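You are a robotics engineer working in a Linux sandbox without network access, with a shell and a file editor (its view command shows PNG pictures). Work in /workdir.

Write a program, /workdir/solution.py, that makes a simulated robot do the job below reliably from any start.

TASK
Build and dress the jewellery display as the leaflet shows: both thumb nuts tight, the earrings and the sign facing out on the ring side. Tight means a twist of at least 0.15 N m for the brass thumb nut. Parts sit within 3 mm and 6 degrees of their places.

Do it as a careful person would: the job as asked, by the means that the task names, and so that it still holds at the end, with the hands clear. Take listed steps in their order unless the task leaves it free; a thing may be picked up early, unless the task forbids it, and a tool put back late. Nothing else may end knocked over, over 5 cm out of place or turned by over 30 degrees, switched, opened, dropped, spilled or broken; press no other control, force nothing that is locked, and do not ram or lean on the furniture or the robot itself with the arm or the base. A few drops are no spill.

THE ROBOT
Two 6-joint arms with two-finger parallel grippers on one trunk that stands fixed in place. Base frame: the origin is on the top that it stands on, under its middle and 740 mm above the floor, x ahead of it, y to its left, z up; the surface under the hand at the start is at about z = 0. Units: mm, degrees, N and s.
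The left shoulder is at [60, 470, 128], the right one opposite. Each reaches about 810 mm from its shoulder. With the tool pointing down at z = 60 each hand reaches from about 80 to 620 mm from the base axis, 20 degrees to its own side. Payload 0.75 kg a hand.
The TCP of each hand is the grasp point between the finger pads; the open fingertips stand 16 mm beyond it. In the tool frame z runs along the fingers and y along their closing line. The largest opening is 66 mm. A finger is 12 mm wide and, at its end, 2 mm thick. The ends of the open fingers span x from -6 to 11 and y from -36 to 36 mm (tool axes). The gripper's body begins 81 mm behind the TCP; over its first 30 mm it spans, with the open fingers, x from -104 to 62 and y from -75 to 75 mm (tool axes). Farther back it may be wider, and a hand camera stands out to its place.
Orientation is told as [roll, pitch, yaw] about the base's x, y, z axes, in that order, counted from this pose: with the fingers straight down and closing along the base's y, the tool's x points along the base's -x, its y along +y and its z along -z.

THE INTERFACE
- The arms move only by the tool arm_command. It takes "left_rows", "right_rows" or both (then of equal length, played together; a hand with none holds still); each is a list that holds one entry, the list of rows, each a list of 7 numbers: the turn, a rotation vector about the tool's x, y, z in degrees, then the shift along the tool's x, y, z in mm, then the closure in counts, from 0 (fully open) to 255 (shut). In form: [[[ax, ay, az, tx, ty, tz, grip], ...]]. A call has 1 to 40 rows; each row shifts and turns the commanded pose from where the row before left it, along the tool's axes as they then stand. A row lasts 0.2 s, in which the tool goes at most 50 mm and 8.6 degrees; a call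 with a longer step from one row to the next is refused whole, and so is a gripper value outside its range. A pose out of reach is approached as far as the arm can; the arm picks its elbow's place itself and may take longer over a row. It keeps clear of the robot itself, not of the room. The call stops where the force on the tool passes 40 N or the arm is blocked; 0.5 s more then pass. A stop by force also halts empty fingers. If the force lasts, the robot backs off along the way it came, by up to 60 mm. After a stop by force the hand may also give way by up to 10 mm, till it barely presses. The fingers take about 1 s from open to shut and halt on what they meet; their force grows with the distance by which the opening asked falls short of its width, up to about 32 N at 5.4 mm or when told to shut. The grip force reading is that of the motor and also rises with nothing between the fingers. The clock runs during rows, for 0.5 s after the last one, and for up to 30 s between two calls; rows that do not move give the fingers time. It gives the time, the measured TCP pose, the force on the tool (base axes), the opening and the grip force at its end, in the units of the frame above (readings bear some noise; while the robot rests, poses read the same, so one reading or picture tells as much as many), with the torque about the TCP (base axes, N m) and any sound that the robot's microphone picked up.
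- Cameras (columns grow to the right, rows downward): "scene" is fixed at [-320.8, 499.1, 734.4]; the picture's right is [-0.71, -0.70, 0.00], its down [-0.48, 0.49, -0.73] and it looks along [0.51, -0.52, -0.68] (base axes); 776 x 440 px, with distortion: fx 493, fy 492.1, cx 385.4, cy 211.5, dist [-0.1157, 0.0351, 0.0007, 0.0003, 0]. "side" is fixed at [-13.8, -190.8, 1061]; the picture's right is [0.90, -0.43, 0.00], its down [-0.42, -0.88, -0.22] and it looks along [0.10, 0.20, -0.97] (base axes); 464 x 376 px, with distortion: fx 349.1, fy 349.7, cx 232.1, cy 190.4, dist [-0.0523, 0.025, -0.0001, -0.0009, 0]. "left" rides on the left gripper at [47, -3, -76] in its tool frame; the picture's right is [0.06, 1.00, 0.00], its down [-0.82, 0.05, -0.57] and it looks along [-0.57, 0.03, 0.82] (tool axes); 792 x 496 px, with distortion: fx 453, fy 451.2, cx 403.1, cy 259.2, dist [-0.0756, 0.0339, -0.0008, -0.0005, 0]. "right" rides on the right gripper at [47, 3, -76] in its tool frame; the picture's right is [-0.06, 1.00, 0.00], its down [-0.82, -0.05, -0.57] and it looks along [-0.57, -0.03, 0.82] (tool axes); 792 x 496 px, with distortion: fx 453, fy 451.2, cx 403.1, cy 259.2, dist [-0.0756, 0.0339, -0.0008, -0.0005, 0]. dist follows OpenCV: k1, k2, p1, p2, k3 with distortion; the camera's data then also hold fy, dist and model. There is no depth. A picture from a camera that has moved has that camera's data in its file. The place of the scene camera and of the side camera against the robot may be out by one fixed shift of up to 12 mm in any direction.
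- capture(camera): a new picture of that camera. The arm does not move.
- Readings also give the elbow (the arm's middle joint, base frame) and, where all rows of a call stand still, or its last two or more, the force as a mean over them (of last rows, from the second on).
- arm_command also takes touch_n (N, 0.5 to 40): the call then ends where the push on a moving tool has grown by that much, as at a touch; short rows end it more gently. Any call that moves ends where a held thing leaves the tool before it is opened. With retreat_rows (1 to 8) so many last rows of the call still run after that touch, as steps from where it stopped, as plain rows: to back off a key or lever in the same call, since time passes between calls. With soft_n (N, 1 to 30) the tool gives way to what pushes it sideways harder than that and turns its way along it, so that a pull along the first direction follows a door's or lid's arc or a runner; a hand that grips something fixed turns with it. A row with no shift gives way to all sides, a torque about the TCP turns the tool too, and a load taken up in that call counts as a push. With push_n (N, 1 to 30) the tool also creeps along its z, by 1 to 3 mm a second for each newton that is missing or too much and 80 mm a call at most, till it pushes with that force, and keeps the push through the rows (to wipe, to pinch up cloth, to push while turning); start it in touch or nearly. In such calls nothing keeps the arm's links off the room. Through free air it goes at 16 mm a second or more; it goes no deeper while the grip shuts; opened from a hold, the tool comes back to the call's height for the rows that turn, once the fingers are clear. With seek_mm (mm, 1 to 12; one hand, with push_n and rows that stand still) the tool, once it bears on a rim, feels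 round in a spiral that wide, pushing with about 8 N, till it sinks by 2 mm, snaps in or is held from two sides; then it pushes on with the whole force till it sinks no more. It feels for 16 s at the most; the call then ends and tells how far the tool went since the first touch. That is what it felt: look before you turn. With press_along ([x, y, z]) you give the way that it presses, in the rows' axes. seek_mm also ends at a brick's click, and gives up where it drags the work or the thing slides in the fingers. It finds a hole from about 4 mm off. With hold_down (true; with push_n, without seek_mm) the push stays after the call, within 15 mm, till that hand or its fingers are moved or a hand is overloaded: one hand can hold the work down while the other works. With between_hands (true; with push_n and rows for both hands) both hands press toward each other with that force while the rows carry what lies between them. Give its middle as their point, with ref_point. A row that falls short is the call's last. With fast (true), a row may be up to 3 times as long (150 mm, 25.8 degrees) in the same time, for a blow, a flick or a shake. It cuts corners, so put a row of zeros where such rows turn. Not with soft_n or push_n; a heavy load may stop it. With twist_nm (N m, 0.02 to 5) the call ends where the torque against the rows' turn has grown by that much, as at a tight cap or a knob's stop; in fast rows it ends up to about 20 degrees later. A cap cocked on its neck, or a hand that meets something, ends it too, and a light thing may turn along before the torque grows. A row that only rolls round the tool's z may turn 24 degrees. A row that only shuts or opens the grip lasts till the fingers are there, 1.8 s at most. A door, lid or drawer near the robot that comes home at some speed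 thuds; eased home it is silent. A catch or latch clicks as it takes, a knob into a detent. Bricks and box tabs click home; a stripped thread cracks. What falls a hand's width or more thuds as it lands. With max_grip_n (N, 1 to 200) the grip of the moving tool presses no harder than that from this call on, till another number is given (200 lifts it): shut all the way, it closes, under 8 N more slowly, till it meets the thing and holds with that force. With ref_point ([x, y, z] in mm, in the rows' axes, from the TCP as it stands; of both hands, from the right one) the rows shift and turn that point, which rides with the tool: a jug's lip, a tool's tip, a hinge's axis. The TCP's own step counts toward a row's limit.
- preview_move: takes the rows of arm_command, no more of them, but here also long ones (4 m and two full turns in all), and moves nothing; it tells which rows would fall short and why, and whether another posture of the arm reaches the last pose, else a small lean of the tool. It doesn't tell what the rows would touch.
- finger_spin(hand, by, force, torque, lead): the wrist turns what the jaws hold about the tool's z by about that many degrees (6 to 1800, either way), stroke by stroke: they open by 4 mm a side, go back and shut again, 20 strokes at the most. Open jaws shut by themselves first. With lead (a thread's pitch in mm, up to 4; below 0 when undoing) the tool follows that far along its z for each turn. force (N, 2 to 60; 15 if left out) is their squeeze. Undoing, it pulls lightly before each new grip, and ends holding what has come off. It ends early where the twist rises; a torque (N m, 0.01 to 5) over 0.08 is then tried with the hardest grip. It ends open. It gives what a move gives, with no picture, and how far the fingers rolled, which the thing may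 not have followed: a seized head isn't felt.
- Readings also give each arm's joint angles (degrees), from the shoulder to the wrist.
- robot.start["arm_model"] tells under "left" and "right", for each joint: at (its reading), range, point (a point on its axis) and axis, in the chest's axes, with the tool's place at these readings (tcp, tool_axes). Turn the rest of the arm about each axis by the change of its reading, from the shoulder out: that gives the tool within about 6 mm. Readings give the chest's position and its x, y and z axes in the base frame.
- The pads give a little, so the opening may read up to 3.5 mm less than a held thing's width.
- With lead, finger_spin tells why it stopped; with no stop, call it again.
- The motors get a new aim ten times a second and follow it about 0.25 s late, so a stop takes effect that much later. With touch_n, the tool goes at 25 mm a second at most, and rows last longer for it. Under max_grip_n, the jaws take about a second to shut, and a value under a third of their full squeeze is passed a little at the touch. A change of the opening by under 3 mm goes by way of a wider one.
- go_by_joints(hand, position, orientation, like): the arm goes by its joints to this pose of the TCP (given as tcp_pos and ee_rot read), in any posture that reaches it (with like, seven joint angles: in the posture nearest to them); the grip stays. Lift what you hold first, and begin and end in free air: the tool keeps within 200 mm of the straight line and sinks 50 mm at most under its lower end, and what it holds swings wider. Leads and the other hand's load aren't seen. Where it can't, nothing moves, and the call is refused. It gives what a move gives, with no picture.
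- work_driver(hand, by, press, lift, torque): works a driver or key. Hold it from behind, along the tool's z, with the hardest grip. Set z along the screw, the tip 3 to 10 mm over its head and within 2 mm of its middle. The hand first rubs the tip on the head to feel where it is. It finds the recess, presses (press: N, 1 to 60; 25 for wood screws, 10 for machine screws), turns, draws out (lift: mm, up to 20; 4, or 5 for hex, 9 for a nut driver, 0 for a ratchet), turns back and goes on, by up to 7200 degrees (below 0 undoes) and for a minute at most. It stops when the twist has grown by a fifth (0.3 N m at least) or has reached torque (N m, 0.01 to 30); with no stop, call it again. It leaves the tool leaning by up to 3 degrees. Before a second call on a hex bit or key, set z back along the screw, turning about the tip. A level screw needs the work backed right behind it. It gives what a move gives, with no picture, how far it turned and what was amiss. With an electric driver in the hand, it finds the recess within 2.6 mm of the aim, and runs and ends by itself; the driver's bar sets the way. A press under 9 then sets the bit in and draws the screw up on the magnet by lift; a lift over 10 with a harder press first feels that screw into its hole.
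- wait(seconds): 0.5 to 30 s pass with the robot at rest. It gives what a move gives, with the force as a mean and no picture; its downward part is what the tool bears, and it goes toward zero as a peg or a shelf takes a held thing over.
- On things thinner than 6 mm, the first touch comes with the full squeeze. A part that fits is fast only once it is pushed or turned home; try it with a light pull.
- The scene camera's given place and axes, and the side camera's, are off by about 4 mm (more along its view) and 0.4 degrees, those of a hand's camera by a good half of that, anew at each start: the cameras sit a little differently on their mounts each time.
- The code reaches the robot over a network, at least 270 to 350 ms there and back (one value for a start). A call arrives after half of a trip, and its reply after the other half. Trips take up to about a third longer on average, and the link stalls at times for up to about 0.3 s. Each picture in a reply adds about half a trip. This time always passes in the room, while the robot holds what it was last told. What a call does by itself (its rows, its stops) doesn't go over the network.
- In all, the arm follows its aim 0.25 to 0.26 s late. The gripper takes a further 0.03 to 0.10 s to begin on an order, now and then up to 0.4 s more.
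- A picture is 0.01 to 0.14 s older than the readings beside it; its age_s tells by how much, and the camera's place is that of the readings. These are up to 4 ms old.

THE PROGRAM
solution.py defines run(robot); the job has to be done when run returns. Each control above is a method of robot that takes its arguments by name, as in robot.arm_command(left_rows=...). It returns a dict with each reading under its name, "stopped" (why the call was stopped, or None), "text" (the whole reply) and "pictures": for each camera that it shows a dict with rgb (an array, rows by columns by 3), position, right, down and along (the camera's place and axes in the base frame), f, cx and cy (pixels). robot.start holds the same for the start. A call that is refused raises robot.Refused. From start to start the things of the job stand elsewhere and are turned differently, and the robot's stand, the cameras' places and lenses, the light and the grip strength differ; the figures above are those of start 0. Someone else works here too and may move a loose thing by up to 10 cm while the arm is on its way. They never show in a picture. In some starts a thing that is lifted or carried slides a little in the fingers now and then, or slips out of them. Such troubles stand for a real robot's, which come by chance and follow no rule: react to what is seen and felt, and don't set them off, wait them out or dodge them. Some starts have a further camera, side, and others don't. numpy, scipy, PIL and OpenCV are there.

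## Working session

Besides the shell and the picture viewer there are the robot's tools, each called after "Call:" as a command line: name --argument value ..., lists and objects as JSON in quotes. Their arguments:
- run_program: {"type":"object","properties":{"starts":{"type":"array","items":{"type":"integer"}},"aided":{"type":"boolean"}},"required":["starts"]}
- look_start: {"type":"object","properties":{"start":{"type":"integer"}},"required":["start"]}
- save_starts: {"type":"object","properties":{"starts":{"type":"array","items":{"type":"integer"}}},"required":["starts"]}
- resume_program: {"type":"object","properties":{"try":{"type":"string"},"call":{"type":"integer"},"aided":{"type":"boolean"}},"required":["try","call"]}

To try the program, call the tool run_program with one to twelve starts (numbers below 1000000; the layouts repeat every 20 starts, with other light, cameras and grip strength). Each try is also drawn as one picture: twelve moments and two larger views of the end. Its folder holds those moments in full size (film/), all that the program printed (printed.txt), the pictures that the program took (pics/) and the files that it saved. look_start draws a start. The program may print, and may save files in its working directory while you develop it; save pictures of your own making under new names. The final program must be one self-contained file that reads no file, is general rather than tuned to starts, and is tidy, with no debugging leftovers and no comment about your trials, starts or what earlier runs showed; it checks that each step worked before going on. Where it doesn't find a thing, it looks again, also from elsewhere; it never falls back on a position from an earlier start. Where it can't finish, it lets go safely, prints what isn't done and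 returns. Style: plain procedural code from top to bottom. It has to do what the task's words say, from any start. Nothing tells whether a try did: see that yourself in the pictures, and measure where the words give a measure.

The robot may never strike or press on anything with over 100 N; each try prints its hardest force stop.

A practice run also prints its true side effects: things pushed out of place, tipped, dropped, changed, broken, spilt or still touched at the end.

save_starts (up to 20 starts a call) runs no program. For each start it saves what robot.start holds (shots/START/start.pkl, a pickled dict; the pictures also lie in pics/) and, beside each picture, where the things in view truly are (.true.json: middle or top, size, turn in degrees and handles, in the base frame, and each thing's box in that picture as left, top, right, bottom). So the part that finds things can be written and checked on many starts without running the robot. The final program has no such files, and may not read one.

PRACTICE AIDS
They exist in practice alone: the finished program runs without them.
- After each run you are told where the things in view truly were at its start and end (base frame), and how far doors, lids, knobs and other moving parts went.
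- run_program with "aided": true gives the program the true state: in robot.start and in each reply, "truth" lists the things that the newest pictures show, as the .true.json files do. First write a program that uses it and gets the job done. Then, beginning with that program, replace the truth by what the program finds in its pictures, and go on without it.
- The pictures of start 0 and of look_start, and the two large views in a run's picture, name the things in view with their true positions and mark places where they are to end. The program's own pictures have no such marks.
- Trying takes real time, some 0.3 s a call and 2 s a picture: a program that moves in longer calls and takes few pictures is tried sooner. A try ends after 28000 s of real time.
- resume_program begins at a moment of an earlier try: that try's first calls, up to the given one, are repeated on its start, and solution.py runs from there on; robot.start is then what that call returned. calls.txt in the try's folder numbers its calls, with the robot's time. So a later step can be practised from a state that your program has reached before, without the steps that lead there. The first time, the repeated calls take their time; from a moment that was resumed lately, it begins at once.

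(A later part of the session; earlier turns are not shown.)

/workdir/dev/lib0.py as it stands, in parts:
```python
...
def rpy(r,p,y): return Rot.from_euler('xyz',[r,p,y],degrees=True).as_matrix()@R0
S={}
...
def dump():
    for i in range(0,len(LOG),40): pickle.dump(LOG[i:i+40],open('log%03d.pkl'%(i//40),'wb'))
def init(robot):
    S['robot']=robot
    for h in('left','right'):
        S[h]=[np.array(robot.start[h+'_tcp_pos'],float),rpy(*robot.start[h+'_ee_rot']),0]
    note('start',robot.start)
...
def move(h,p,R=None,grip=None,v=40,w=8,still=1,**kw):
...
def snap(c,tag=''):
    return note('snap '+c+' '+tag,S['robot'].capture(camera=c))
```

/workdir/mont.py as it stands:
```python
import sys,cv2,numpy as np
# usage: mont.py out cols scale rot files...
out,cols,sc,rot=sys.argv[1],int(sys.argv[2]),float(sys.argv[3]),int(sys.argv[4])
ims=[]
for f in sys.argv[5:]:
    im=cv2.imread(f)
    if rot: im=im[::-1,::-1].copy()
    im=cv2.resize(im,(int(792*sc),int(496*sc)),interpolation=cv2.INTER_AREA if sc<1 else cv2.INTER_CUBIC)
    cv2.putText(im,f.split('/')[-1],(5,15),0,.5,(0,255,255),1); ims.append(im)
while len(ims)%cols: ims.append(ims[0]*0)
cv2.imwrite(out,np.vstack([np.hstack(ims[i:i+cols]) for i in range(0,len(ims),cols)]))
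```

View /workdir/v/a.png

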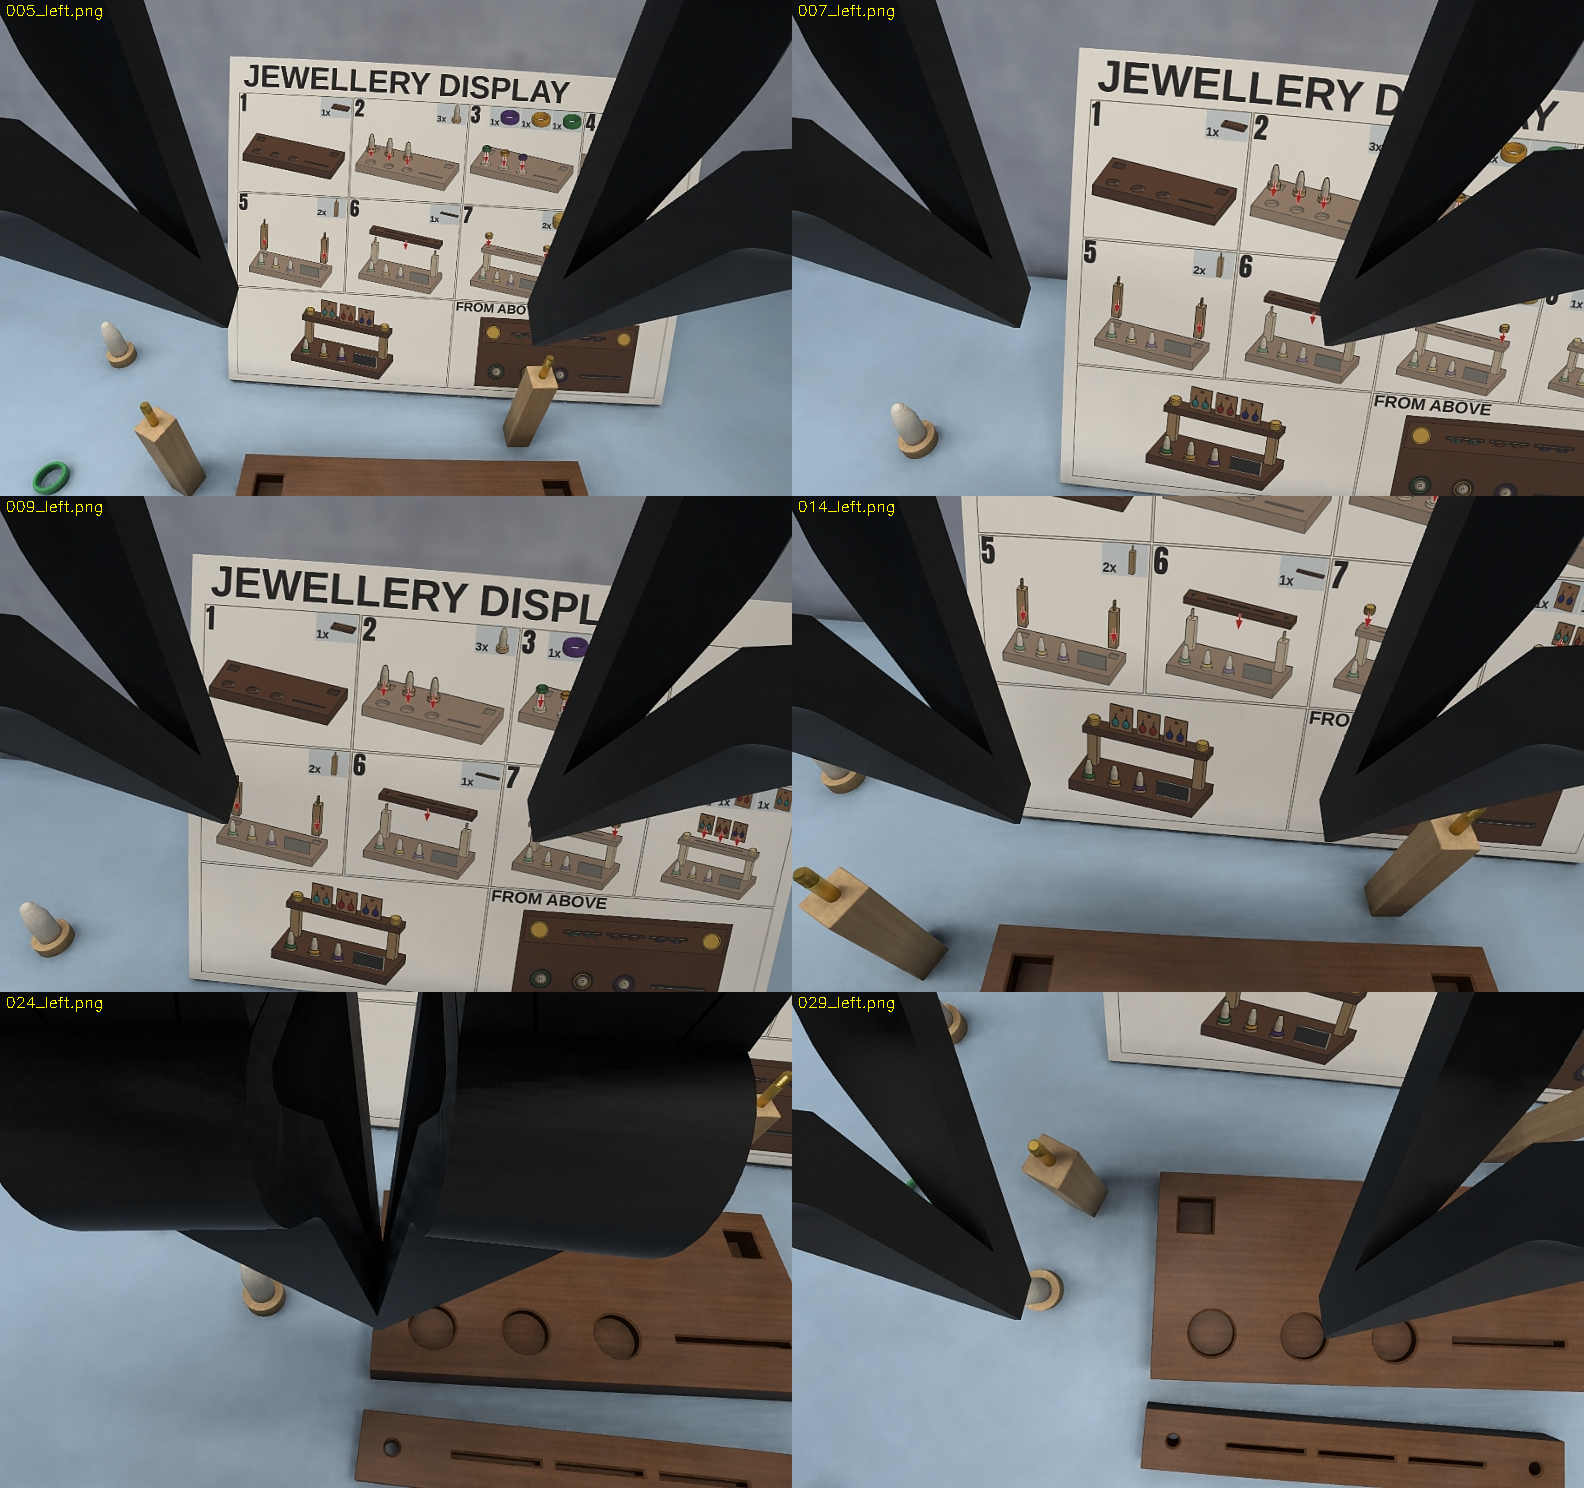

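```bash
cd /workdir; cat > dev/kin.py <<'E'
import numpy as np
from scipy.spatial.transform import Rotation as Rot
SIDE={'left':1.,'right':-1.}
def rx(a): c,s=np.cos(a),np.sin(a); return np.array([[1,0,0],[0,c,-s],[0,s,c]])
def ry(a): c,s=np.cos(a),np.sin(a); return np.array([[c,0,s],[0,1,0],[-s,0,c]])
def rz(a): c,s=np.cos(a),np.sin(a); return np.array([[c,-s,0],[s,c,0],[0,0,1]])
TOOL=199.8
def fk(h,q,full=False):
    """q rad, own convention: yaw, shoulder, elbow, forearm roll, wrist pitch, tool roll"""
    sh=np.array([60,470*SIDE[h],128.])
    R1=rz(q[0]);R2=R1@ry(q[1]);e=sh+R2@[60,0,300];R3=R2@ry(q[2]);w=e+R3@[0,0,300]
    R4=R3@rz(q[3]);R5=R4@ry(q[4]);R6=R5@rz(q[5]);p=w+R6[:,2]*TOOL
    if full: return p,R6,[sh,sh,e,w,w,w],[R1[:,2],R1[:,1],R1[:,1],R3[:,2],R4[:,1],R5[:,2]]
    return p,R6
def ik(h,p,R):
    sh=np.array([60,470*SIDE[h],128.]);w=p-R[:,2]*TOOL-sh
    a=np.hypot(60,300);b=300;d=np.linalg.norm(w);off=np.arctan2(60,300)
    c=(d*d-a*a-b*b)/(2*a*b)
    if abs(c)>1:return None
    bend=np.arccos(c)
    q0=np.arctan2(w[1],w[0]);q1=np.arctan2(np.hypot(w[0],w[1]),w[2])-np.arctan2(b*np.sin(bend),a+b*c)-off;q2=bend+off
    M=(rz(q0)@ry(q1+q2)).T@R
    return np.array([q0,q1,q2,np.arctan2(M[1,2],M[0,2]),np.arccos(np.clip(M[2,2],-1,1)),np.arctan2(M[2,1],-M[2,0])])
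E
python3 -c "
import sys;sys.path.insert(0,'dev')
from kin import *;from lib0 import rpy
import pickle
np.set_printoptions(suppress=True,linewidth=200,precision=2)
L=pickle.load(open('runs/003_start0/log000.pkl','rb'))
print(L[4].keys(),L[3].keys());print(L[9]['text'])
for d in L:
  if 'left_tcp_pos' not in d: continue
  for h in ('left','right')[:1 if d['clock']>5 else 2]:
    p=np.array(d[h+'_tcp_pos']);R=rpy(*d[h+'_ee_rot'])
    print(h,np.degrees(ik(h,p,R)),d[h+'_joint angles'])
for i,d in enumerate(L):
  for h in('left','right'):
   if h in d['pictures']:
    e=d if i==0 else L[i-1]
    c=d['pictures'][h];p=np.array(e[h+'_tcp_pos']);R=rpy(*e[h+'_ee_rot'])
    print(h,R.T@(c['position']-p),(R.T@np.array([c['right'],c['down'],c['along']]).T).T.ravel()*100)
for s in range(4):
    d=pickle.load(open(f'shots/{s}/start.pkl','rb'))
    for h in('left','right'):
      c=d['pictures'][h];m=d['arm_model'][h];p=np.array(m['tcp'])+[0,0,128];R=np.array(m['tool_axes']).T
      print(s,h,R.T@(c['position']-p),(R.T@np.array([c['right'],c['down'],c['along']]).T).T.ravel()*100,np.degrees(ik(h,p,R)),m['at'],np.linalg.norm(np.array(m['tcp'])-m['point'][5]))
"
```

```text
dict_keys(['stopped', 'text', 'taken', 'truth', 'tag', 'cmd', 'pictures']) dict_keys(['stopped', 'text', 'clock', 'left_tcp_pos', 'left_ee_rot', 'left_wrist_force', 'left_wrist_torque', 'left_width', 'left_gripper_force', 'left_joint angles', 'left_elbow', 'right_tcp_pos', 'right_ee_rot', 'right_wrist_force', 'right_wrist_torque', 'right_width', 'right_gripper_force', 'right_joint angles', 'right_elbow', "left joints allow a turn about the tool's z of", 'chest position', 'chest axes', 'truth', 'tag', 'cmd', 'pictures'])
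clock: 12.2
left_tcp_pos: [370.0, 46.6, 299.5]
left_ee_rot: [-0.1, -20.1, 0.4]
left_wrist_force: [-3.5, 5.6, -2.2]
left_wrist_torque: [-0.16, -0.01, 0.05]
left_width: 65.9
left_gripper_force: 0.1
left_joint angles: [60.3, 40.6, 0.0, 14.9, -18.9, 113.1, 51.4]
left_elbow: [181.0, 261.3, 316.3]
left hand out of reach, approached as far as the arm can: row 1 (row 1: the arm is stretched; short by 39.0 mm and 0.0 degrees)
right_tcp_pos: [249.9, -327.7, 260.8]
right_ee_rot: [0.3, -0.1, -0.1]
right_wrist_force: [2.8, 2.4, 1.8]
right_wrist_torque: [0.05, -0.09, -0.12]
right_width: 66.3
right_gripper_force: 0.1
right_joint angles: [36.7, -22.9, 0.0, 106.6, 0.3, 96.1, 36.7]
right_elbow: [12.6, -506.8, 429.4]
left joints allow a turn about the tool's z of: [220.0, -120.0]
chest position: [-0.2, 0.0, 128.1]
chest axes: [[1.0, 0.0, 0.0], [0.0, 1.0, 0.0], [0.0, 0.0, 1.0]]
left [-42.33  13.91  73.95   0.07  93.41 -41.92] [42.3, 14.0, 0.0, 73.9, 0.0, 93.4, 41.9]
right [51.34 12.74 75.61 -0.02 92.78 51.04] [51.3, 12.9, 0.0, 75.4, 0.0, 92.9, 51.0]
left [-42.29  13.86  74.02  -0.01  93.32 -41.99] [42.3, 14.0, 0.0, 73.9, 0.0, 93.4, 41.9]
right [51.35 12.74 75.62 -0.1  92.72 51.04] [51.3, 12.9, 0.0, 75.4, -0.1, 92.8, 51.0]
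left [-42.29  13.86  74.02  -0.01  93.32 -41.99] [42.3, 14.0, 0.0, 73.9, 0.0, 93.4, 41.9]
right [ 36.69 -22.96 106.56   0.2   96.    36.81] [36.7, -22.8, 0.0, 106.4, 0.2, 96.1, 36.8]
left [-73.81  31.73  24.79  21.82 116.03 -62.23] [73.8, 31.8, 0.0, 24.7, -21.7, 116.0, 62.2]
left [-56.29  18.81  54.2   16.81  95.94 -53.02] [56.3, 19.0, 0.0, 54.0, -16.7, 96.0, 53.0]
left [-60.33  39.47  17.03  18.83 112.31 -51.63] [60.3, 39.6, 0.0, 16.9, -18.7, 112.3, 51.6]
left [-60.32  40.08  15.82  18.91 112.71 -51.6 ] [60.3, 40.6, 0.0, 14.9, -18.9, 113.1, 51.4]
left [-60.25  28.61  52.53   8.93  94.4  -58.87] [60.2, 28.7, 0.0, 52.5, -8.9, 94.3, 58.9]
left [-54.27  11.18  78.43   8.19  84.82 -54.83] [54.3, 11.3, 0.0, 78.3, -8.2, 84.9, 54.8]
left [-45.41  -2.52  95.98   7.05  79.52 -46.55] [45.4, -2.4, 0.0, 95.9, -7.0, 79.5, 46.5]
left [-65.85   3.    92.     0.37  84.83 -65.68] [65.8, 3.1, 0.0, 91.8, -0.4, 84.9, 65.7]
left [-65.85   3.21  91.68   0.41  85.04 -65.78] [65.8, 3.3, 0.0, 91.5, -0.3, 85.1, 65.7]
left [-65.79   3.26  91.54   0.32  85.17 -65.72] [65.8, 3.4, 0.0, 91.4, -0.3, 85.2, 65.6]
left [-47.04  22.1   68.47 -18.43 105.98 -49.63] [47.0, 22.2, 0.0, 68.4, 18.5, 106.0, 49.6]
left [ 47.37  -3.13 -76.12] [  6.13  99.81  -0.01 -81.67   5.   -57.5  -57.39   3.54  81.81]
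right [ 47.3    3.36 -75.59] [ -5.87  99.83  -0.1  -81.69  -4.87 -57.47 -57.38  -3.29  81.84]
left [ 46.78  -3.03 -76.08] [  6.04  99.82  -0.07 -81.67   4.9  -57.5  -57.38   3.51  81.82]
left [ 47.06  -3.1  -75.97] [  6.08  99.82  -0.14 -81.69   4.89 -57.46 -57.34   3.6   81.84]
left [ 46.99  -2.92 -76.49] [  6.14  99.81  -0.1  -81.64   4.96 -57.54 -57.42   3.61  81.8 ]
left [ 47.04  -3.14 -76.09] [  5.91  99.82  -0.11 -81.64   4.76 -57.55 -57.45   3.49  81.78]
left [ 47.22  -3.19 -75.99] [  6.1   99.82  -0.05 -81.63   4.96 -57.56 -57.44   3.56  81.77]
left [ 47.24  -3.23 -76.07] [  6.07  99.82  -0.18 -81.62   4.86 -57.57 -57.45   3.65  81.77]
left [ 46.93  -3.06 -76.09] [  5.99  99.82  -0.07 -81.63   4.87 -57.55 -57.45   3.52  81.77]
left [ 46.86  -3.57 -76.23] [  6.15  99.82  -0.1  -81.64   4.96 -57.55 -57.44   3.61  81.78]
left [ 47.07  -3.25 -75.84] [  6.01  99.82  -0.1  -81.68   4.86 -57.49 -57.38   3.54  81.82]
left [ 47.68  -3.05 -76.28] [  6.05  99.81  -0.12 -81.87   4.89 -57.22 -57.11   3.57  82.01]
0 left [ 47.21  -3.14 -76.21] [  6.04  99.82  -0.09 -81.65   4.87 -57.54 -57.43   3.55  81.79] [-42.32  13.87  74.03   0.02  93.36 -41.97] [42.31, 13.97, 0.0, 73.92, 0.01, 93.4, 41.92] 199.7497934917581
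0 right [ 47.36   3.16 -75.65] [ -5.93  99.83  -0.13 -81.65  -4.94 -57.54 -57.44  -3.3   81.79] [51.35 12.8  75.55  0.   92.82 51.01] [51.34, 12.91, 0.0, 75.44, 0.04, 92.87, 50.96] 199.74255931072878
1 left [ 47.31  -2.32 -76.12] [  5.95  99.83   0.05 -81.73   4.9  -57.41 -57.31   3.38  81.88] [-51.24  12.59  75.62  -0.02  92.98 -50.95] [51.23, 12.69, 0.0, 75.53, 0.06, 93.0, 50.89] 199.74230898835629
1 right [ 46.38   2.99 -75.73] [ -6.02  99.82   0.11 -81.73  -4.88 -57.41 -57.31  -3.53  81.88] [40.98  8.14 81.63 -0.01 91.23 40.75] [40.97, 8.24, 0.0, 81.51, 0.01, 91.28, 40.7] 199.8326549891183
2 left [ 47.58  -3.46 -75.37] [  6.01  99.82  -0.18 -81.62   4.81 -57.57 -57.47   3.6   81.77] [-63.71  37.43  36.21  -0.03 107.68 -63.23] [63.7, 37.56, 0.0, 36.06, 0.07, 107.73, 63.18] 199.7553253357717
2 right [ 47.28   2.75 -75.74] [ -5.94  99.82  -0.21 -81.62  -4.99 -57.55 -57.46  -3.25  81.79] [39.33  2.04 89.68  0.11 89.45 39.06] [39.32, 2.14, 0.0, 89.57, 0.14, 89.5, 39.01] 199.74391104611925
3 left [ 47.51  -3.29 -75.55] [  6.02  99.82   0.15 -81.71   5.01 -57.43 -57.32   3.33  81.86] [-61.16  23.65  48.38   0.01 109.31 -60.74] [61.15, 23.75, 0.0, 48.27, 0.03, 109.34, 60.7] 199.75532533577174
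3 right [ 47.79   3.1  -75.87] [ -5.96  99.83   0.13 -81.72  -4.81 -57.43 -57.32  -3.53  81.87] [49.75  3.48 79.56  0.1  97.9  49.33] [49.73, 3.58, 0.0, 79.46, 0.14, 97.93, 49.27] 199.72776471988067
```

```bash
cd /workdir; sed -i 's/\[60,0,300\]/[59.5,0,300]/; s/np.hypot(60,300)/np.hypot(59.5,300)/; s/np.arctan2(60,300)/np.arctan2(59.5,300)/; s/TOOL=199.8/TOOL=199.75/' dev/kin.py
cat > dev/e2.py <<'E'
CAMP=np.array([47,0,-76.]);CAMA=np.array([-.574,0,.818])
def ok(h,p,R):
    q=ik(h,p,R)
    if q is None: return False
    q=np.degrees(q)
    return q[2]>22 and -100<q[1]<66 and 15<q[4]<122 and abs(q[5])<150 and abs(q[3])<80
def pathok(h,p0,Ra,p,R):
    rv=Rot.from_matrix(Ra.T@R).as_rotvec()
    return all(ok(h,p0+(p-p0)*t,Ra@Rot.from_rotvec(rv*t).as_matrix()) for t in np.linspace(0.05,1,20))
def run(robot):
    init(robot)
    b=[t for t in robot.start['truth'] if 'base' in t['name']][0]['centre']
    rng=np.random.default_rng(1)
    try:
        move('left',[230,380,260],rpy(0,0,-20))
        move('right',[230,-380,260],rpy(0,0,20))
        snap('scene')
        for h in('left','right'):
            s=SIDE[h]
            n=0
            while n<30:
                yaw=-s*rng.uniform(-40,130)
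                tv=rng.normal(0,13,2)
                R=Rot.from_rotvec([*tv,0],degrees=True).as_matrix()@rpy(0,0,yaw)
                a=np.radians(rng.uniform(14,24))
                d=R@[-np.sin(a),0,np.cos(a)]
                if d[2]>-0.8: continue
                c=np.array([b[0],b[1]+s*rng.uniform(-20,70),26])-d*rng.uniform(190,330)
                p=c-R@CAMP
                if p[2]<145 or p[0]>b[0]+60 or p[0]<150 or not pathok(h,S[h][0],S[h][1],p,R) or not pathok(h,p,R,np.array([230,s*380,260]),rpy(0,0,-s*20)): continue
                move(h,p,R,still=2); snap(h); n+=1
                if n%10==0: snap('scene')
            move(h,[230,s*380,260],rpy(0,0,-s*20))
    finally: dump()
E
cat dev/lib0.py dev/kin.py dev/e2.py > solution.py
```

```text
(no output)
```

Call:
run_program --starts '[0,14,25]' --aided true

```text
start 0: the program ran to its end; ended at 215 s after 131 calls; force stops 0; side effects: none; picture: runs/004_start0/film.png
truly, at the start (base frame, mm): display base middle [301.0, 7.0, 13.0], turned -87.0 degrees; square post middle [340.0, 192.0, 60.0], turned -112.0 degrees; square post middle [401.0, -83.0, 60.0], turned -86.0 degrees; slotted shelf middle [195.0, 10.0, 8.0], turned -90.0 degrees; ring cone middle [67.0, 201.0, 27.0], turned 112.0 degrees; jade ring middle [331.0, 302.0, 5.0], turned 113.0 degrees; ring cone middle [452.0, 305.0, 27.0], turned -19.0 degrees; amber ring middle [110.0, 149.0, 5.0], turned -56.0 degrees; ring cone middle [277.0, 214.0, 27.0], turned -17.0 degrees; amethyst ring middle [126.0, 332.0, 5.0], turned 100.0 degrees; turquoise earring card middle [172.0, -377.0, 41.0], turned -89.0 degrees; carnelian earring card middle [241.0, -291.0, 41.0], turned -89.0 degrees; lapis earring card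 middle [171.0, -292.0, 41.0], turned -89.0 degrees; small sign middle [241.0, -376.0, 31.0], turned -89.0 degrees; brass thumb nut middle [95.0, -6.0, 8.0], turned 79.0 degrees; brass thumb nut middle [17.0, -293.0, 8.0], turned -147.0 degrees
truly, at the end (base frame, mm): display base middle [301.0, 7.0, 13.0], turned -87.0 degrees; square post middle [340.0, 192.0, 60.0], turned -112.0 degrees; square post middle [401.0, -83.0, 60.0], turned -86.0 degrees; slotted shelf middle [195.0, 10.0, 8.0], turned -90.0 degrees; ring cone middle [67.0, 201.0, 27.0], turned 112.0 degrees; jade ring middle [331.0, 302.0, 5.0], turned 113.0 degrees; ring cone middle [452.0, 305.0, 27.0], turned -19.0 degrees; amber ring middle [110.0, 149.0, 5.0], turned -56.0 degrees; ring cone middle [277.0, 214.0, 27.0], turned -17.0 degrees; amethyst ring middle [126.0, 332.0, 5.0], turned 100.0 degrees; turquoise earring card middle [172.0, -377.0, 41.0], turned -89.0 degrees; carnelian earring card middle [241.0, -291.0, 41.0], turned -89.0 degrees; lapis earring card middle [171.0, -292.0, 41.0], turned -89.0 degrees; small sign middle [241.0, -376.0, 31.0], turned -89.0 degrees; brass thumb nut middle [95.0, -6.0, 8.0], turned 79.0 degrees; brass thumb nut middle [17.0, -293.0, 8.0], turned -147.0 degrees
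-26. ] F [0.9, -0.7, 3.9] w 66.3 q [45.6, -21.4, 0.0, 117.2, -8.8, 76.2, 60.7] None []
right t 171.1 cmd [233.  -51.5 178.4] err [  27.2 -280.5    7. ] [  3.6   8.4 -38.9] F [6.3, 1.0, -4.0] w 66.3 q [40.5, -25.1, 0.0, 123.2, -7.5, 76.7, 29.6] stopped in row 5 (right hand): the arm was blocked (upper arm on something outside); the commanded pose is now the measured one []
right t 174.9 cmd [317.9 -82.1 225.5] err [  -7.4 -329.2   -8.6] [  3.7   8.8 -39.1] F [-6.2, 0.0, -4.7] w 66.3 q [15.2, -14.9, 0.0, 108.4, -2.6, 93.1, -75.0] None []
right t 178.7 cmd [316.  -91.4 167.7] err [ -16.7 -320.9   -5.3] [  3.8   8.6 -38.4] F [4.9, -1.3, 1.5] w 66.3 q [-3.6, -19.0, 0.0, 125.1, 21.7, 78.4, -57.6] None []
right t 181.2 cmd [306.9 -68.8 192.8] err [  -1.  -324.    -5.3] [  3.8   8.8 -39.1] F [-1.1, -1.0, -1.9] w 66.3 q [10.4, -17.0, 0.0, 116.1, 9.1, 83.7, -53.2] None []
right t 185.8 cmd [259.6 -82.4 153.9] err [   0.3 -287.7    4.2] [  3.8   8.6 -38.9] F [5.9, 0.4, 1.8] w 66.3 q [18.9, -31.4, 0.0, 133.4, 9.2, 68.5, 61.1] None []
right t 189.8 cmd [231.7 -31.1 146.4] err [  36.6 -282.3    7.9] [  3.5   8.4 -39.3] F [-4.0, -5.1, -1.9] w 66.3 q [48.7, -1.1, 0.0, 110.7, -15.6, 95.2, 20.7] None []
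right t 193.7 cmd [344.4 -49.2 172.9] err [   0.5 -349.6  -11.3] [  3.6   8.7 -38.9] F [-7.7, 0.0, -2.0] w 66.3 q [5.7, 0.7, 0.0, 104.8, 12.1, 92.9, -84.8] None []
right t 196.7 cmd [ 288.7 -112.6  230.7] err [ -16.8 -306.    -1.3] [  4.    8.4 -38.7] F [5.2, -0.8, 3.3] w 66.3 q [1.5, -30.2, 0.0, 119.0, 13.3, 87.6, -48.2] None []
right t 201.0 cmd [237.4 -59.9 231.6] err [  26.1 -288.6    4.1] [  3.3   8.6 -39. ] F [-2.1, -2.3, -3.7] w 66.3 q [23.1, -28.1, 0.0, 116.1, 9.3, 85.1, 65.5] None []
right t 203.5 cmd [ 335.1 -181.8  223.8] err [ -73.6 -271.4   -1.4] [ -6.2   2.2 -37.5] F [-1.6, 1.2, -0.3] w 66.3 q [-27.3, -23.9, 0.0, 122.7, 33.1, 99.6, 14.9] stopped in row 6 (right hand): the arm was blocked (forearm on something outside); the commanded pose is now the measured one []
right t 208.3 cmd [255.1 -62.3 175. ] err [  14.1 -255.7  -15.3] [ -6.8   2.  -38.7] F [-1.2, -2.3, 1.2] w 66.3 q [50.6, -9.1, 0.0, 116.8, -19.1, 86.9, -8.1] None []
right t 211.6 cmd [ 323.4 -122.5  245.5] err [ -33.4 -275.   -14.7] [ -7.    2.9 -37.8] F [-1.4, 1.3, -3.7] w 66.3 q [11.0, -13.1, 0.0, 105.2, 8.0, 102.5, -12.0] None []
right t 215.2 cmd [ 230. -380.  260.] err [-162.2 -150.9   18. ] [ -3.8   0.7 -34.2] F [10.3, 24.1, -2.7] w 66.3 q [-73.8, -56.5, 0.0, 119.9, -3.0, 113.8, -60.9] None []

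start 14: the program ran to its end; ended at 220 s after 131 calls; force stops 0; side effects: none; picture: runs/004_start14/film.png
truly, at the start (base frame, mm): display base middle [294.0, 54.0, 13.0], turned -91.0 degrees; square post middle [349.0, 258.0, 60.0], turned -57.0 degrees; square post middle [393.0, -206.0, 60.0], turned -96.0 degrees; slotted shelf middle [190.0, -15.0, 8.0], turned -91.0 degrees; ring cone middle [85.0, -41.0, 27.0], turned -5.0 degrees; jade ring middle [273.0, 343.0, 5.0], turned -57.0 degrees; ring cone middle [178.0, 154.0, 27.0], turned 92.0 degrees; amber ring middle [428.0, 284.0, 5.0], turned 124.0 degrees; ring cone middle [203.0, 378.0, 27.0], turned -69.0 degrees; amethyst ring middle [103.0, 284.0, 5.0], turned -37.0 degrees; turquoise earring card middle [191.0, -365.0, 41.0], turned -61.0 degrees; carnelian earring card middle [212.0, -257.0, 41.0], turned -61.0 degrees; lapis earring card middle [151.0, -290.0, 41.0], turned -61.0 degrees; small sign middle [252.0, -332.0, 31.0], turned -61.0 degrees; brass thumb nut middle [202.0, 285.0, 8.0], turned -65.0 degrees; brass thumb nut middle [494.0, -272.0, 8.0], turned 35.0 degrees
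truly, at the end (base frame, mm): display base middle [294.0, 54.0, 13.0], turned -91.0 degrees; square post middle [349.0, 258.0, 60.0], turned -57.0 degrees; square post middle [393.0, -206.0, 60.0], turned -96.0 degrees; slotted shelf middle [190.0, -15.0, 8.0], turned -91.0 degrees; ring cone middle [85.0, -41.0, 27.0], turned -5.0 degrees; jade ring middle [273.0, 343.0, 5.0], turned -57.0 degrees; ring cone middle [178.0, 154.0, 27.0], turned 92.0 degrees; amber ring middle [428.0, 284.0, 5.0], turned 124.0 degrees; ring cone middle [203.0, 378.0, 27.0], turned -69.0 degrees; amethyst ring middle [103.0, 284.0, 5.0], turned -37.0 degrees; turquoise earring card middle [191.0, -365.0, 41.0], turned -61.0 degrees; carnelian earring card middle [212.0, -257.0, 41.0], turned -61.0 degrees; lapis earring card middle [151.0, -290.0, 41.0], turned -61.0 degrees; small sign middle [252.0, -332.0, 31.0], turned -61.0 degrees; brass thumb nut middle [494.0, -272.0, 8.0], turned 35.0 degrees; card stock block middle [204.0, -315.0, 9.0], turned -61.0 degrees
93.9, 63.7] None []
right t 167.1 cmd [226.   -4.5 178.4] err [-1.4  3.7 -7.3] [-0.9 -0.2  0.1] F [2.3, 13.8, 1.1] w 66.1 q [77.1, 23.3, 0.0, 70.2, -16.3, 80.5, 27.1] None []
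right t 170.8 cmd [310.9 -35.1 225.5] err [-2.8  2.1  1.5] [-0.2 -0.2 -0.2] F [-6.2, -13.3, -6.0] w 66.1 q [64.4, 36.8, 0.0, 35.6, -11.0, 110.8, -67.8] None []
right t 174.0 cmd [309.  -44.4 167.7] err [-0.6  3.2 -6.6] [-0.7  0.2  0.9] F [7.4, 10.4, 1.2] w 66.1 q [54.6, 22.3, 0.0, 73.3, 13.6, 77.0, -36.8] None []
right t 176.3 cmd [299.9 -21.8 192.8] err [ 1.1 -1.6  0.6] [-0.3  0.1 -0.4] F [-6.7, -11.9, -5.4] w 66.1 q [61.3, 29.5, 0.0, 54.2, 0.8, 93.5, -40.0] None []
right t 180.9 cmd [252.6 -35.4 153.9] err [ 2.1  1.3 -5.2] [-0.7  0.3  0.3] F [4.5, 9.4, 0.6] w 66.1 q [66.5, 15.5, 0.0, 85.6, -1.5, 65.7, 71.6] None []
right t 185.5 cmd [281.7 -65.6 230.7] err [-1.6  1.2 -6.1] [-0.9  0.3  0.1] F [0.2, 1.3, -1.8] w 66.1 q [60.3, 12.9, 0.0, 74.6, 2.8, 81.9, -29.1] None []
right t 189.7 cmd [230.4 -12.9 231.6] err [ 0.6 -1.7  0.8] [-0.4 -0.3  0.3] F [-1.4, -6.0, -1.1] w 66.1 q [69.7, 18.6, 0.0, 64.7, -0.6, 86.1, 72.1] None []
right t 192.5 cmd [ 328.1 -134.8  223.8] err [1.8 0.6 5.1] [ 0.4 -0.6 -0.2] F [1.1, 1.0, 1.9] w 66.1 q [32.8, 10.1, 0.0, 87.1, 43.1, 84.8, 30.8] None []
right t 197.3 cmd [248.1 -15.3 175. ] err [0.6 1.6 5. ] [ 0.4 -0.3 -0.2] F [1.0, 2.0, 2.4] w 66.1 q [75.5, 28.7, 0.0, 60.4, -20.1, 92.9, -24.7] None []
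right t 200.5 cmd [316.4 -75.5 245.5] err [-0.4  0.1  1.4] [-0.2 -0.   0.6] F [-9.7, -12.0, -7.6] w 66.1 q [51.7, 32.7, 0.0, 39.7, 13.9, 115.7, -6.2] None []
right t 203.4 cmd [257.9 -87.2 223.7] err [ 1.8  1.4 -2.3] [-0.6  0.2 -0.3] F [3.7, 7.5, 2.5] w 66.1 q [66.2, 6.1, 0.0, 84.9, -8.1, 77.2, -29.4] None []
right t 208.2 cmd [204.7 -19.6 244.1] err [ 0.6 -2.9 -0.2] [-0.7 -0.4  0.4] F [-1.8, -8.6, -4.5] w 66.1 q [74.3, 8.1, 0.0, 79.3, -5.8, 72.2, 89.5] None []
right t 210.7 cmd [233.  -24.8 244.3] err [-3.1  0.5  1.3] [-0.5 -0.1  0.2] F [-4.9, -11.2, -6.5] w 66.1 q [71.7, 21.0, 0.0, 58.2, -6.2, 95.3, 60.0] None []
right t 213.7 cmd [329.3 -92.6 205.8] err [-0.7 -0.5  1.1] [-0.2 -0.2 -0.2] F [-8.7, -6.7, -3.0] w 66.1 q [42.2, 18.8, 0.0, 73.6, 29.6, 88.2, 3.0] None []
right t 216.1 cmd [311.9 -17.6 193.6] err [-1.  -0.   1.8] [-0.3 -0.   0.3] F [-10.1, -12.5, -5.4] w 66.1 q [53.3, 34.0, 0.0, 48.4, 20.3, 97.7, 3.3] None []
right t 220.2 cmd [ 230. -380.  260.] err [1.9 1.6 2.3] [ 1.  -0.3  0.1] F [3.8, 4.1, 3.7] w 66.1 q [27.3, -31.1, 0.0, 112.2, 0.7, 98.2, 7.3] None []

start 25: the program ran to its end; ended at 215 s after 131 calls; force stops 0; side effects: none; picture: runs/004_start25/film.png
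truly, at the start (base frame, mm): display base middle [380.0, 30.0, 13.0], turned -97.0 degrees; square post middle [446.0, 247.0, 60.0], turned -120.0 degrees; square post middle [418.0, -159.0, 60.0], turned -94.0 degrees; slotted shelf middle [240.0, 20.0, 8.0], turned -86.0 degrees; ring cone middle [175.0, 229.0, 27.0], turned -163.0 degrees; jade ring middle [375.0, 229.0, 5.0], turned -46.0 degrees; ring cone middle [442.0, 325.0, 27.0], turned -27.0 degrees; amber ring middle [288.0, 323.0, 5.0], turned 14.0 degrees; ring cone middle [253.0, 192.0, 27.0], turned -8.0 degrees; amethyst ring middle [265.0, 243.0, 5.0], turned 121.0 degrees; turquoise earring card middle [299.0, -377.0, 41.0], turned -85.0 degrees; carnelian earring card middle [362.0, -287.0, 41.0], turned -85.0 degrees; lapis earring card middle [292.0, -293.0, 41.0], turned -85.0 degrees; small sign middle [368.0, -371.0, 31.0], turned -85.0 degrees; brass thumb nut middle [150.0, 25.0, 8.0], turned -126.0 degrees; brass thumb nut middle [549.0, -249.0, 8.0], turned -108.0 degrees
truly, at the end (base frame, mm): display base middle [380.0, 30.0, 13.0], turned -97.0 degrees; square post middle [446.0, 247.0, 60.0], turned -120.0 degrees; square post middle [418.0, -159.0, 60.0], turned -94.0 degrees; slotted shelf middle [240.0, 20.0, 8.0], turned -86.0 degrees; ring cone middle [175.0, 229.0, 27.0], turned -163.0 degrees; jade ring middle [375.0, 229.0, 5.0], turned -46.0 degrees; ring cone middle [442.0, 325.0, 27.0], turned -27.0 degrees; amber ring middle [288.0, 323.0, 5.0], turned 14.0 degrees; ring cone middle [253.0, 192.0, 27.0], turned -8.0 degrees; amethyst ring middle [265.0, 243.0, 5.0], turned 121.0 degrees; turquoise earring card middle [299.0, -377.0, 41.0], turned -85.0 degrees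; carnelian earring card middle [362.0, -287.0, 41.0], turned -85.0 degrees; lapis earring card middle [292.0, -293.0, 41.0], turned -85.0 degrees; small sign middle [368.0, -371.0, 31.0], turned -85.0 degrees; brass thumb nut middle [150.0, 25.0, 8.0], turned -126.0 degrees; brass thumb nut middle [549.0, -249.0, 8.0], turned -108.0 degrees
-30.3] [ 19.4   4.6 -22.6] F [6.7, 7.5, 1.9] w 66.0 q [42.0, 3.0, 0.0, 96.8, 19.7, 56.5, -30.5] None []
right t 167.2 cmd [316.4 -36.9 231.6] err [ 14.8 -28.9  -2.6] [ 19.5   4.4 -22.7] F [-4.9, -6.3, -4.0] w 66.0 q [51.7, 7.4, 0.0, 85.1, 12.4, 61.5, 75.3] None []
right t 170.0 cmd [ 414.1 -158.8  223.8] err [-40.  -43.2 -48.8] [ 20.1   4.  -22.4] F [1.6, 0.2, 3.1] w 66.0 q [15.2, 6.9, 0.0, 113.7, 68.9, 71.5, 7.0] None []
right t 174.8 cmd [334.1 -39.3 175. ] err [ 10.5 -15.2  -1.6] [ 19.6   4.6 -22.9] F [-5.4, -9.2, -2.9] w 66.0 q [59.0, 21.0, 0.0, 72.8, -9.1, 74.7, -13.6] None []
right t 177.7 cmd [ 343.9 -111.2  223.7] err [-17.5 -20.9 -32. ] [ 19.4   4.8 -22.6] F [5.7, 7.5, 1.5] w 66.0 q [50.2, -2.2, 0.0, 103.6, 4.2, 52.5, -22.9] None []
right t 182.4 cmd [290.7 -43.6 244.1] err [ 13.6 -24.6  -2.5] [ 19.1   4.4 -22.4] F [-3.8, -7.0, -3.6] w 66.0 q [57.7, -1.2, 0.0, 96.3, 3.1, 48.6, 97.3] None []
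right t 185.0 cmd [319.  -48.8 244.3] err [  6.  -30.   -7.5] [ 19.5   4.6 -22.7] F [-5.9, -7.3, -4.4] w 66.0 q [53.6, 8.0, 0.0, 81.0, 6.0, 70.1, 66.3] None []
right t 188.0 cmd [ 415.3 -116.6  205.8] err [-23.5 -40.4 -34.2] [ 20.1   4.  -22.6] F [0.8, 0.9, 3.3] w 66.0 q [24.3, 12.1, 0.0, 98.9, 53.3, 68.2, -14.1] None []
right t 191.6 cmd [ 405.1 -112.4  225.6] err [-21.5 -47.7 -45.4] [ 19.2   5.4 -23.1] F [2.1, 1.4, -3.0] w 66.0 q [33.7, 8.6, 0.0, 92.3, 25.1, 67.7, -49.7] None []
right t 193.9 cmd [319.5 -48.6 244. ] err [  8.8 -32.7  -6.8] [ 19.4   4.4 -22.7] F [-3.9, -8.3, -3.6] w 66.0 q [57.8, 8.3, 0.0, 80.4, -6.1, 70.9, -11.7] None []
right t 196.5 cmd [407.6 -41.1 160.3] err [  2.9 -38.3 -10.1] [ 19.7   4.6 -22.8] F [-7.1, -6.5, -2.3] w 66.0 q [39.9, 20.3, 0.0, 82.4, 26.1, 59.0, -65.1] None []
right t 201.5 cmd [284.7 -14.  241.5] err [ 26.8 -22.3   0.8] [ 18.4   4.4 -22.6] F [-0.9, -2.2, -5.0] w 66.0 q [59.4, 8.7, 0.0, 81.1, 1.6, 61.2, 91.7] None []
right t 206.6 cmd [ 384.5 -131.6  224.3] err [-28.8 -33.3 -43.1] [ 19.6   4.6 -22.5] F [5.6, 7.0, 1.2] w 66.0 q [40.7, -2.2, 0.0, 106.1, 14.3, 51.7, -61.9] None []
right t 211.1 cmd [348.9 -25.5 153.5] err [ 16.8 -15.9   2.6] [ 19.3   4.1 -22.3] F [-6.9, -8.1, -2.2] w 66.0 q [48.7, 21.4, 0.0, 77.6, 17.5, 63.2, 47.8] None []
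right t 214.5 cmd [ 230. -380.  260.] err [ -19.2  151.2 -107. ] [ 21.    4.9 -23.6] F [-1.9, -2.9, -3.1] w 66.0 q [48.0, -22.4, 0.0, 129.7, 17.1, 58.0, 44.5] stopped in row 9 (right hand): the arm was blocked (upper arm on something outside); the commanded pose is now the measured one []
```

```bash
cd /workdir; ls runs runs/004*; df -h . | tail -1
```

```text
runs:
002_start11
003_start0
004_start0
004_start14
004_start25

runs/004_start0:
calls.txt
film
film.png
log000.pkl
log001.pkl
log002.pkl
log003.pkl
pics
printed.txt
solution.py

runs/004_start14:
calls.txt
film
film.png
log000.pkl
log001.pkl
log002.pkl
log003.pkl
pics
printed.txt
solution.py

runs/004_start25:
calls.txt
film
film.png
log000.pkl
log001.pkl
log002.pkl
log003.pkl
pics
printed.txt
solution.py
/dev/vda        252G  1.7G   80G   3% /
```

```bash
cd /workdir; grep -n stopped runs/004*/printed.txt | cut -c1-260; p=runs/004_start14/pics; python3 mont.py v/a.png 2 1 1 $(ls $p/*_left.png | sed -n '3p;7p;12p;15p') $(ls runs/004_start25/pics/*_left.png | sed -n '5p;9p')
```

```text
runs/004_start0/printed.txt:2:right t 4.9 cmd [ 230. -380.  260.] err [ 5.7 13.  -2.3] [ 0.2  0.2 -0.6] F [-2.0, -3.4, -5.0] w 66.3 q [30.1, -29.0, 0.0, 111.7, 0.3, 97.4, 10.8] stopped in row 8 (right hand): the arm was blocked; the commanded pose is now the m
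runs/004_start0/printed.txt:34:right t 113.2 cmd [219.6 -53.8 225.6] err [  19.3 -303.    30.2] [  5.6   6.4 -26. ] F [1.8, 2.1, -0.3] w 66.3 q [32.5, -27.8, 0.0, 111.2, -0.2, 96.4, 13.7] stopped in row 2 (right hand): the arm was blocked; the commanded pose i
runs/004_start0/printed.txt:52:right t 171.1 cmd [233.  -51.5 178.4] err [  27.2 -280.5    7. ] [  3.6   8.4 -38.9] F [6.3, 1.0, -4.0] w 66.3 q [40.5, -25.1, 0.0, 123.2, -7.5, 76.7, 29.6] stopped in row 5 (right hand): the arm was blocked (upper arm on somethi
runs/004_start0/printed.txt:61:right t 203.5 cmd [ 335.1 -181.8  223.8] err [ -73.6 -271.4   -1.4] [ -6.2   2.2 -37.5] F [-1.6, 1.2, -0.3] w 66.3 q [-27.3, -23.9, 0.0, 122.7, 33.1, 99.6, 14.9] stopped in row 6 (right hand): the arm was blocked (forearm on some
runs/004_start25/printed.txt:2:right t 4.8 cmd [ 230. -380.  260.] err [ 9.3 23.4 -0.5] [ 0.2  0.3 -2.3] F [-2.4, -5.5, -4.1] w 66.0 q [32.0, -27.4, 0.0, 110.2, 0.3, 97.3, 14.2] stopped in row 8 (right hand): the arm was blocked (upper arm on something outside
runs/004_start25/printed.txt:64:right t 214.5 cmd [ 230. -380.  260.] err [ -19.2  151.2 -107. ] [ 21.    4.9 -23.6] F [-1.9, -2.9, -3.1] w 66.0 q [48.0, -22.4, 0.0, 129.7, 17.1, 58.0, 44.5] stopped in row 9 (right hand): the arm was blocked (upper arm on some
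```

View /workdir/v/a.png

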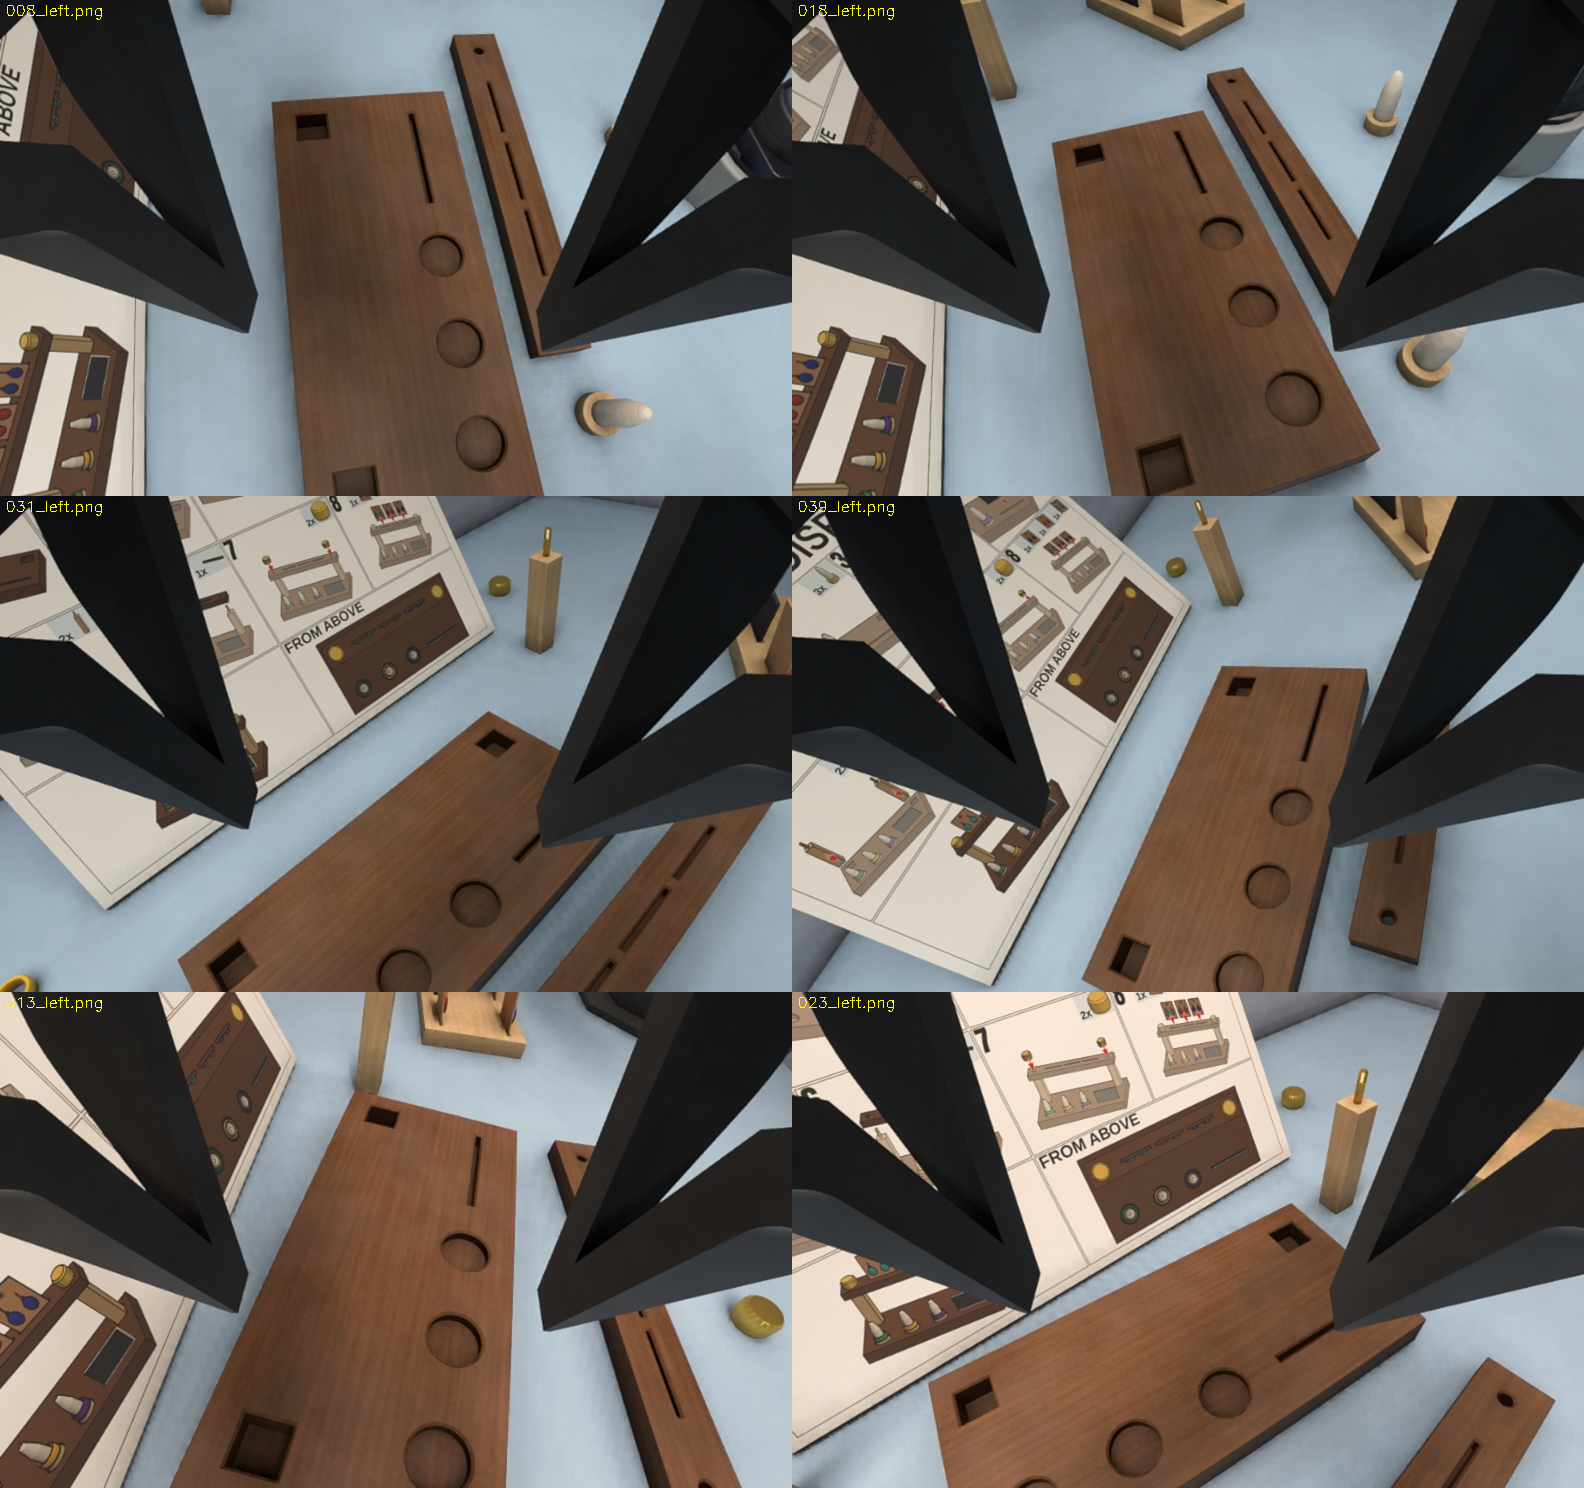

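```bash
cd /workdir; cat > crop.py <<'E'
import sys,cv2,numpy as np
# usage: crop.py out cols size zoom file:x:y ...   (x,y in the 180-turned picture)
out,cols,n,z=sys.argv[1],int(sys.argv[2]),int(sys.argv[3]),float(sys.argv[4])
ims=[]
for a in sys.argv[5:]:
    f,x,y=a.split(':');im=cv2.imread(f)[::-1,::-1].copy()
    c=cv2.getRectSubPix(im,(n,n),(int(x)-.5,int(y)-.5));ims.append(cv2.resize(c,None,fx=z,fy=z,interpolation=cv2.INTER_NEAREST))
while len(ims)%cols: ims.append(ims[0]*0)
cv2.imwrite(out,np.vstack([np.hstack(ims[i:i+cols]) for i in range(0,len(ims),cols)]))
E
a=runs/004_start25/pics; b=runs/004_start14/pics;c=runs/003_start0/pics; python3 crop.py v/a.png 3 100 4 $a/013_left.png:260:455 $a/013_left.png:745:325 $a/013_left.png:230:300 $b/008_left.png:610:410 $c/029_left.png:400:445 $c/014_left.png:50:410
```

```text
(no output)
```

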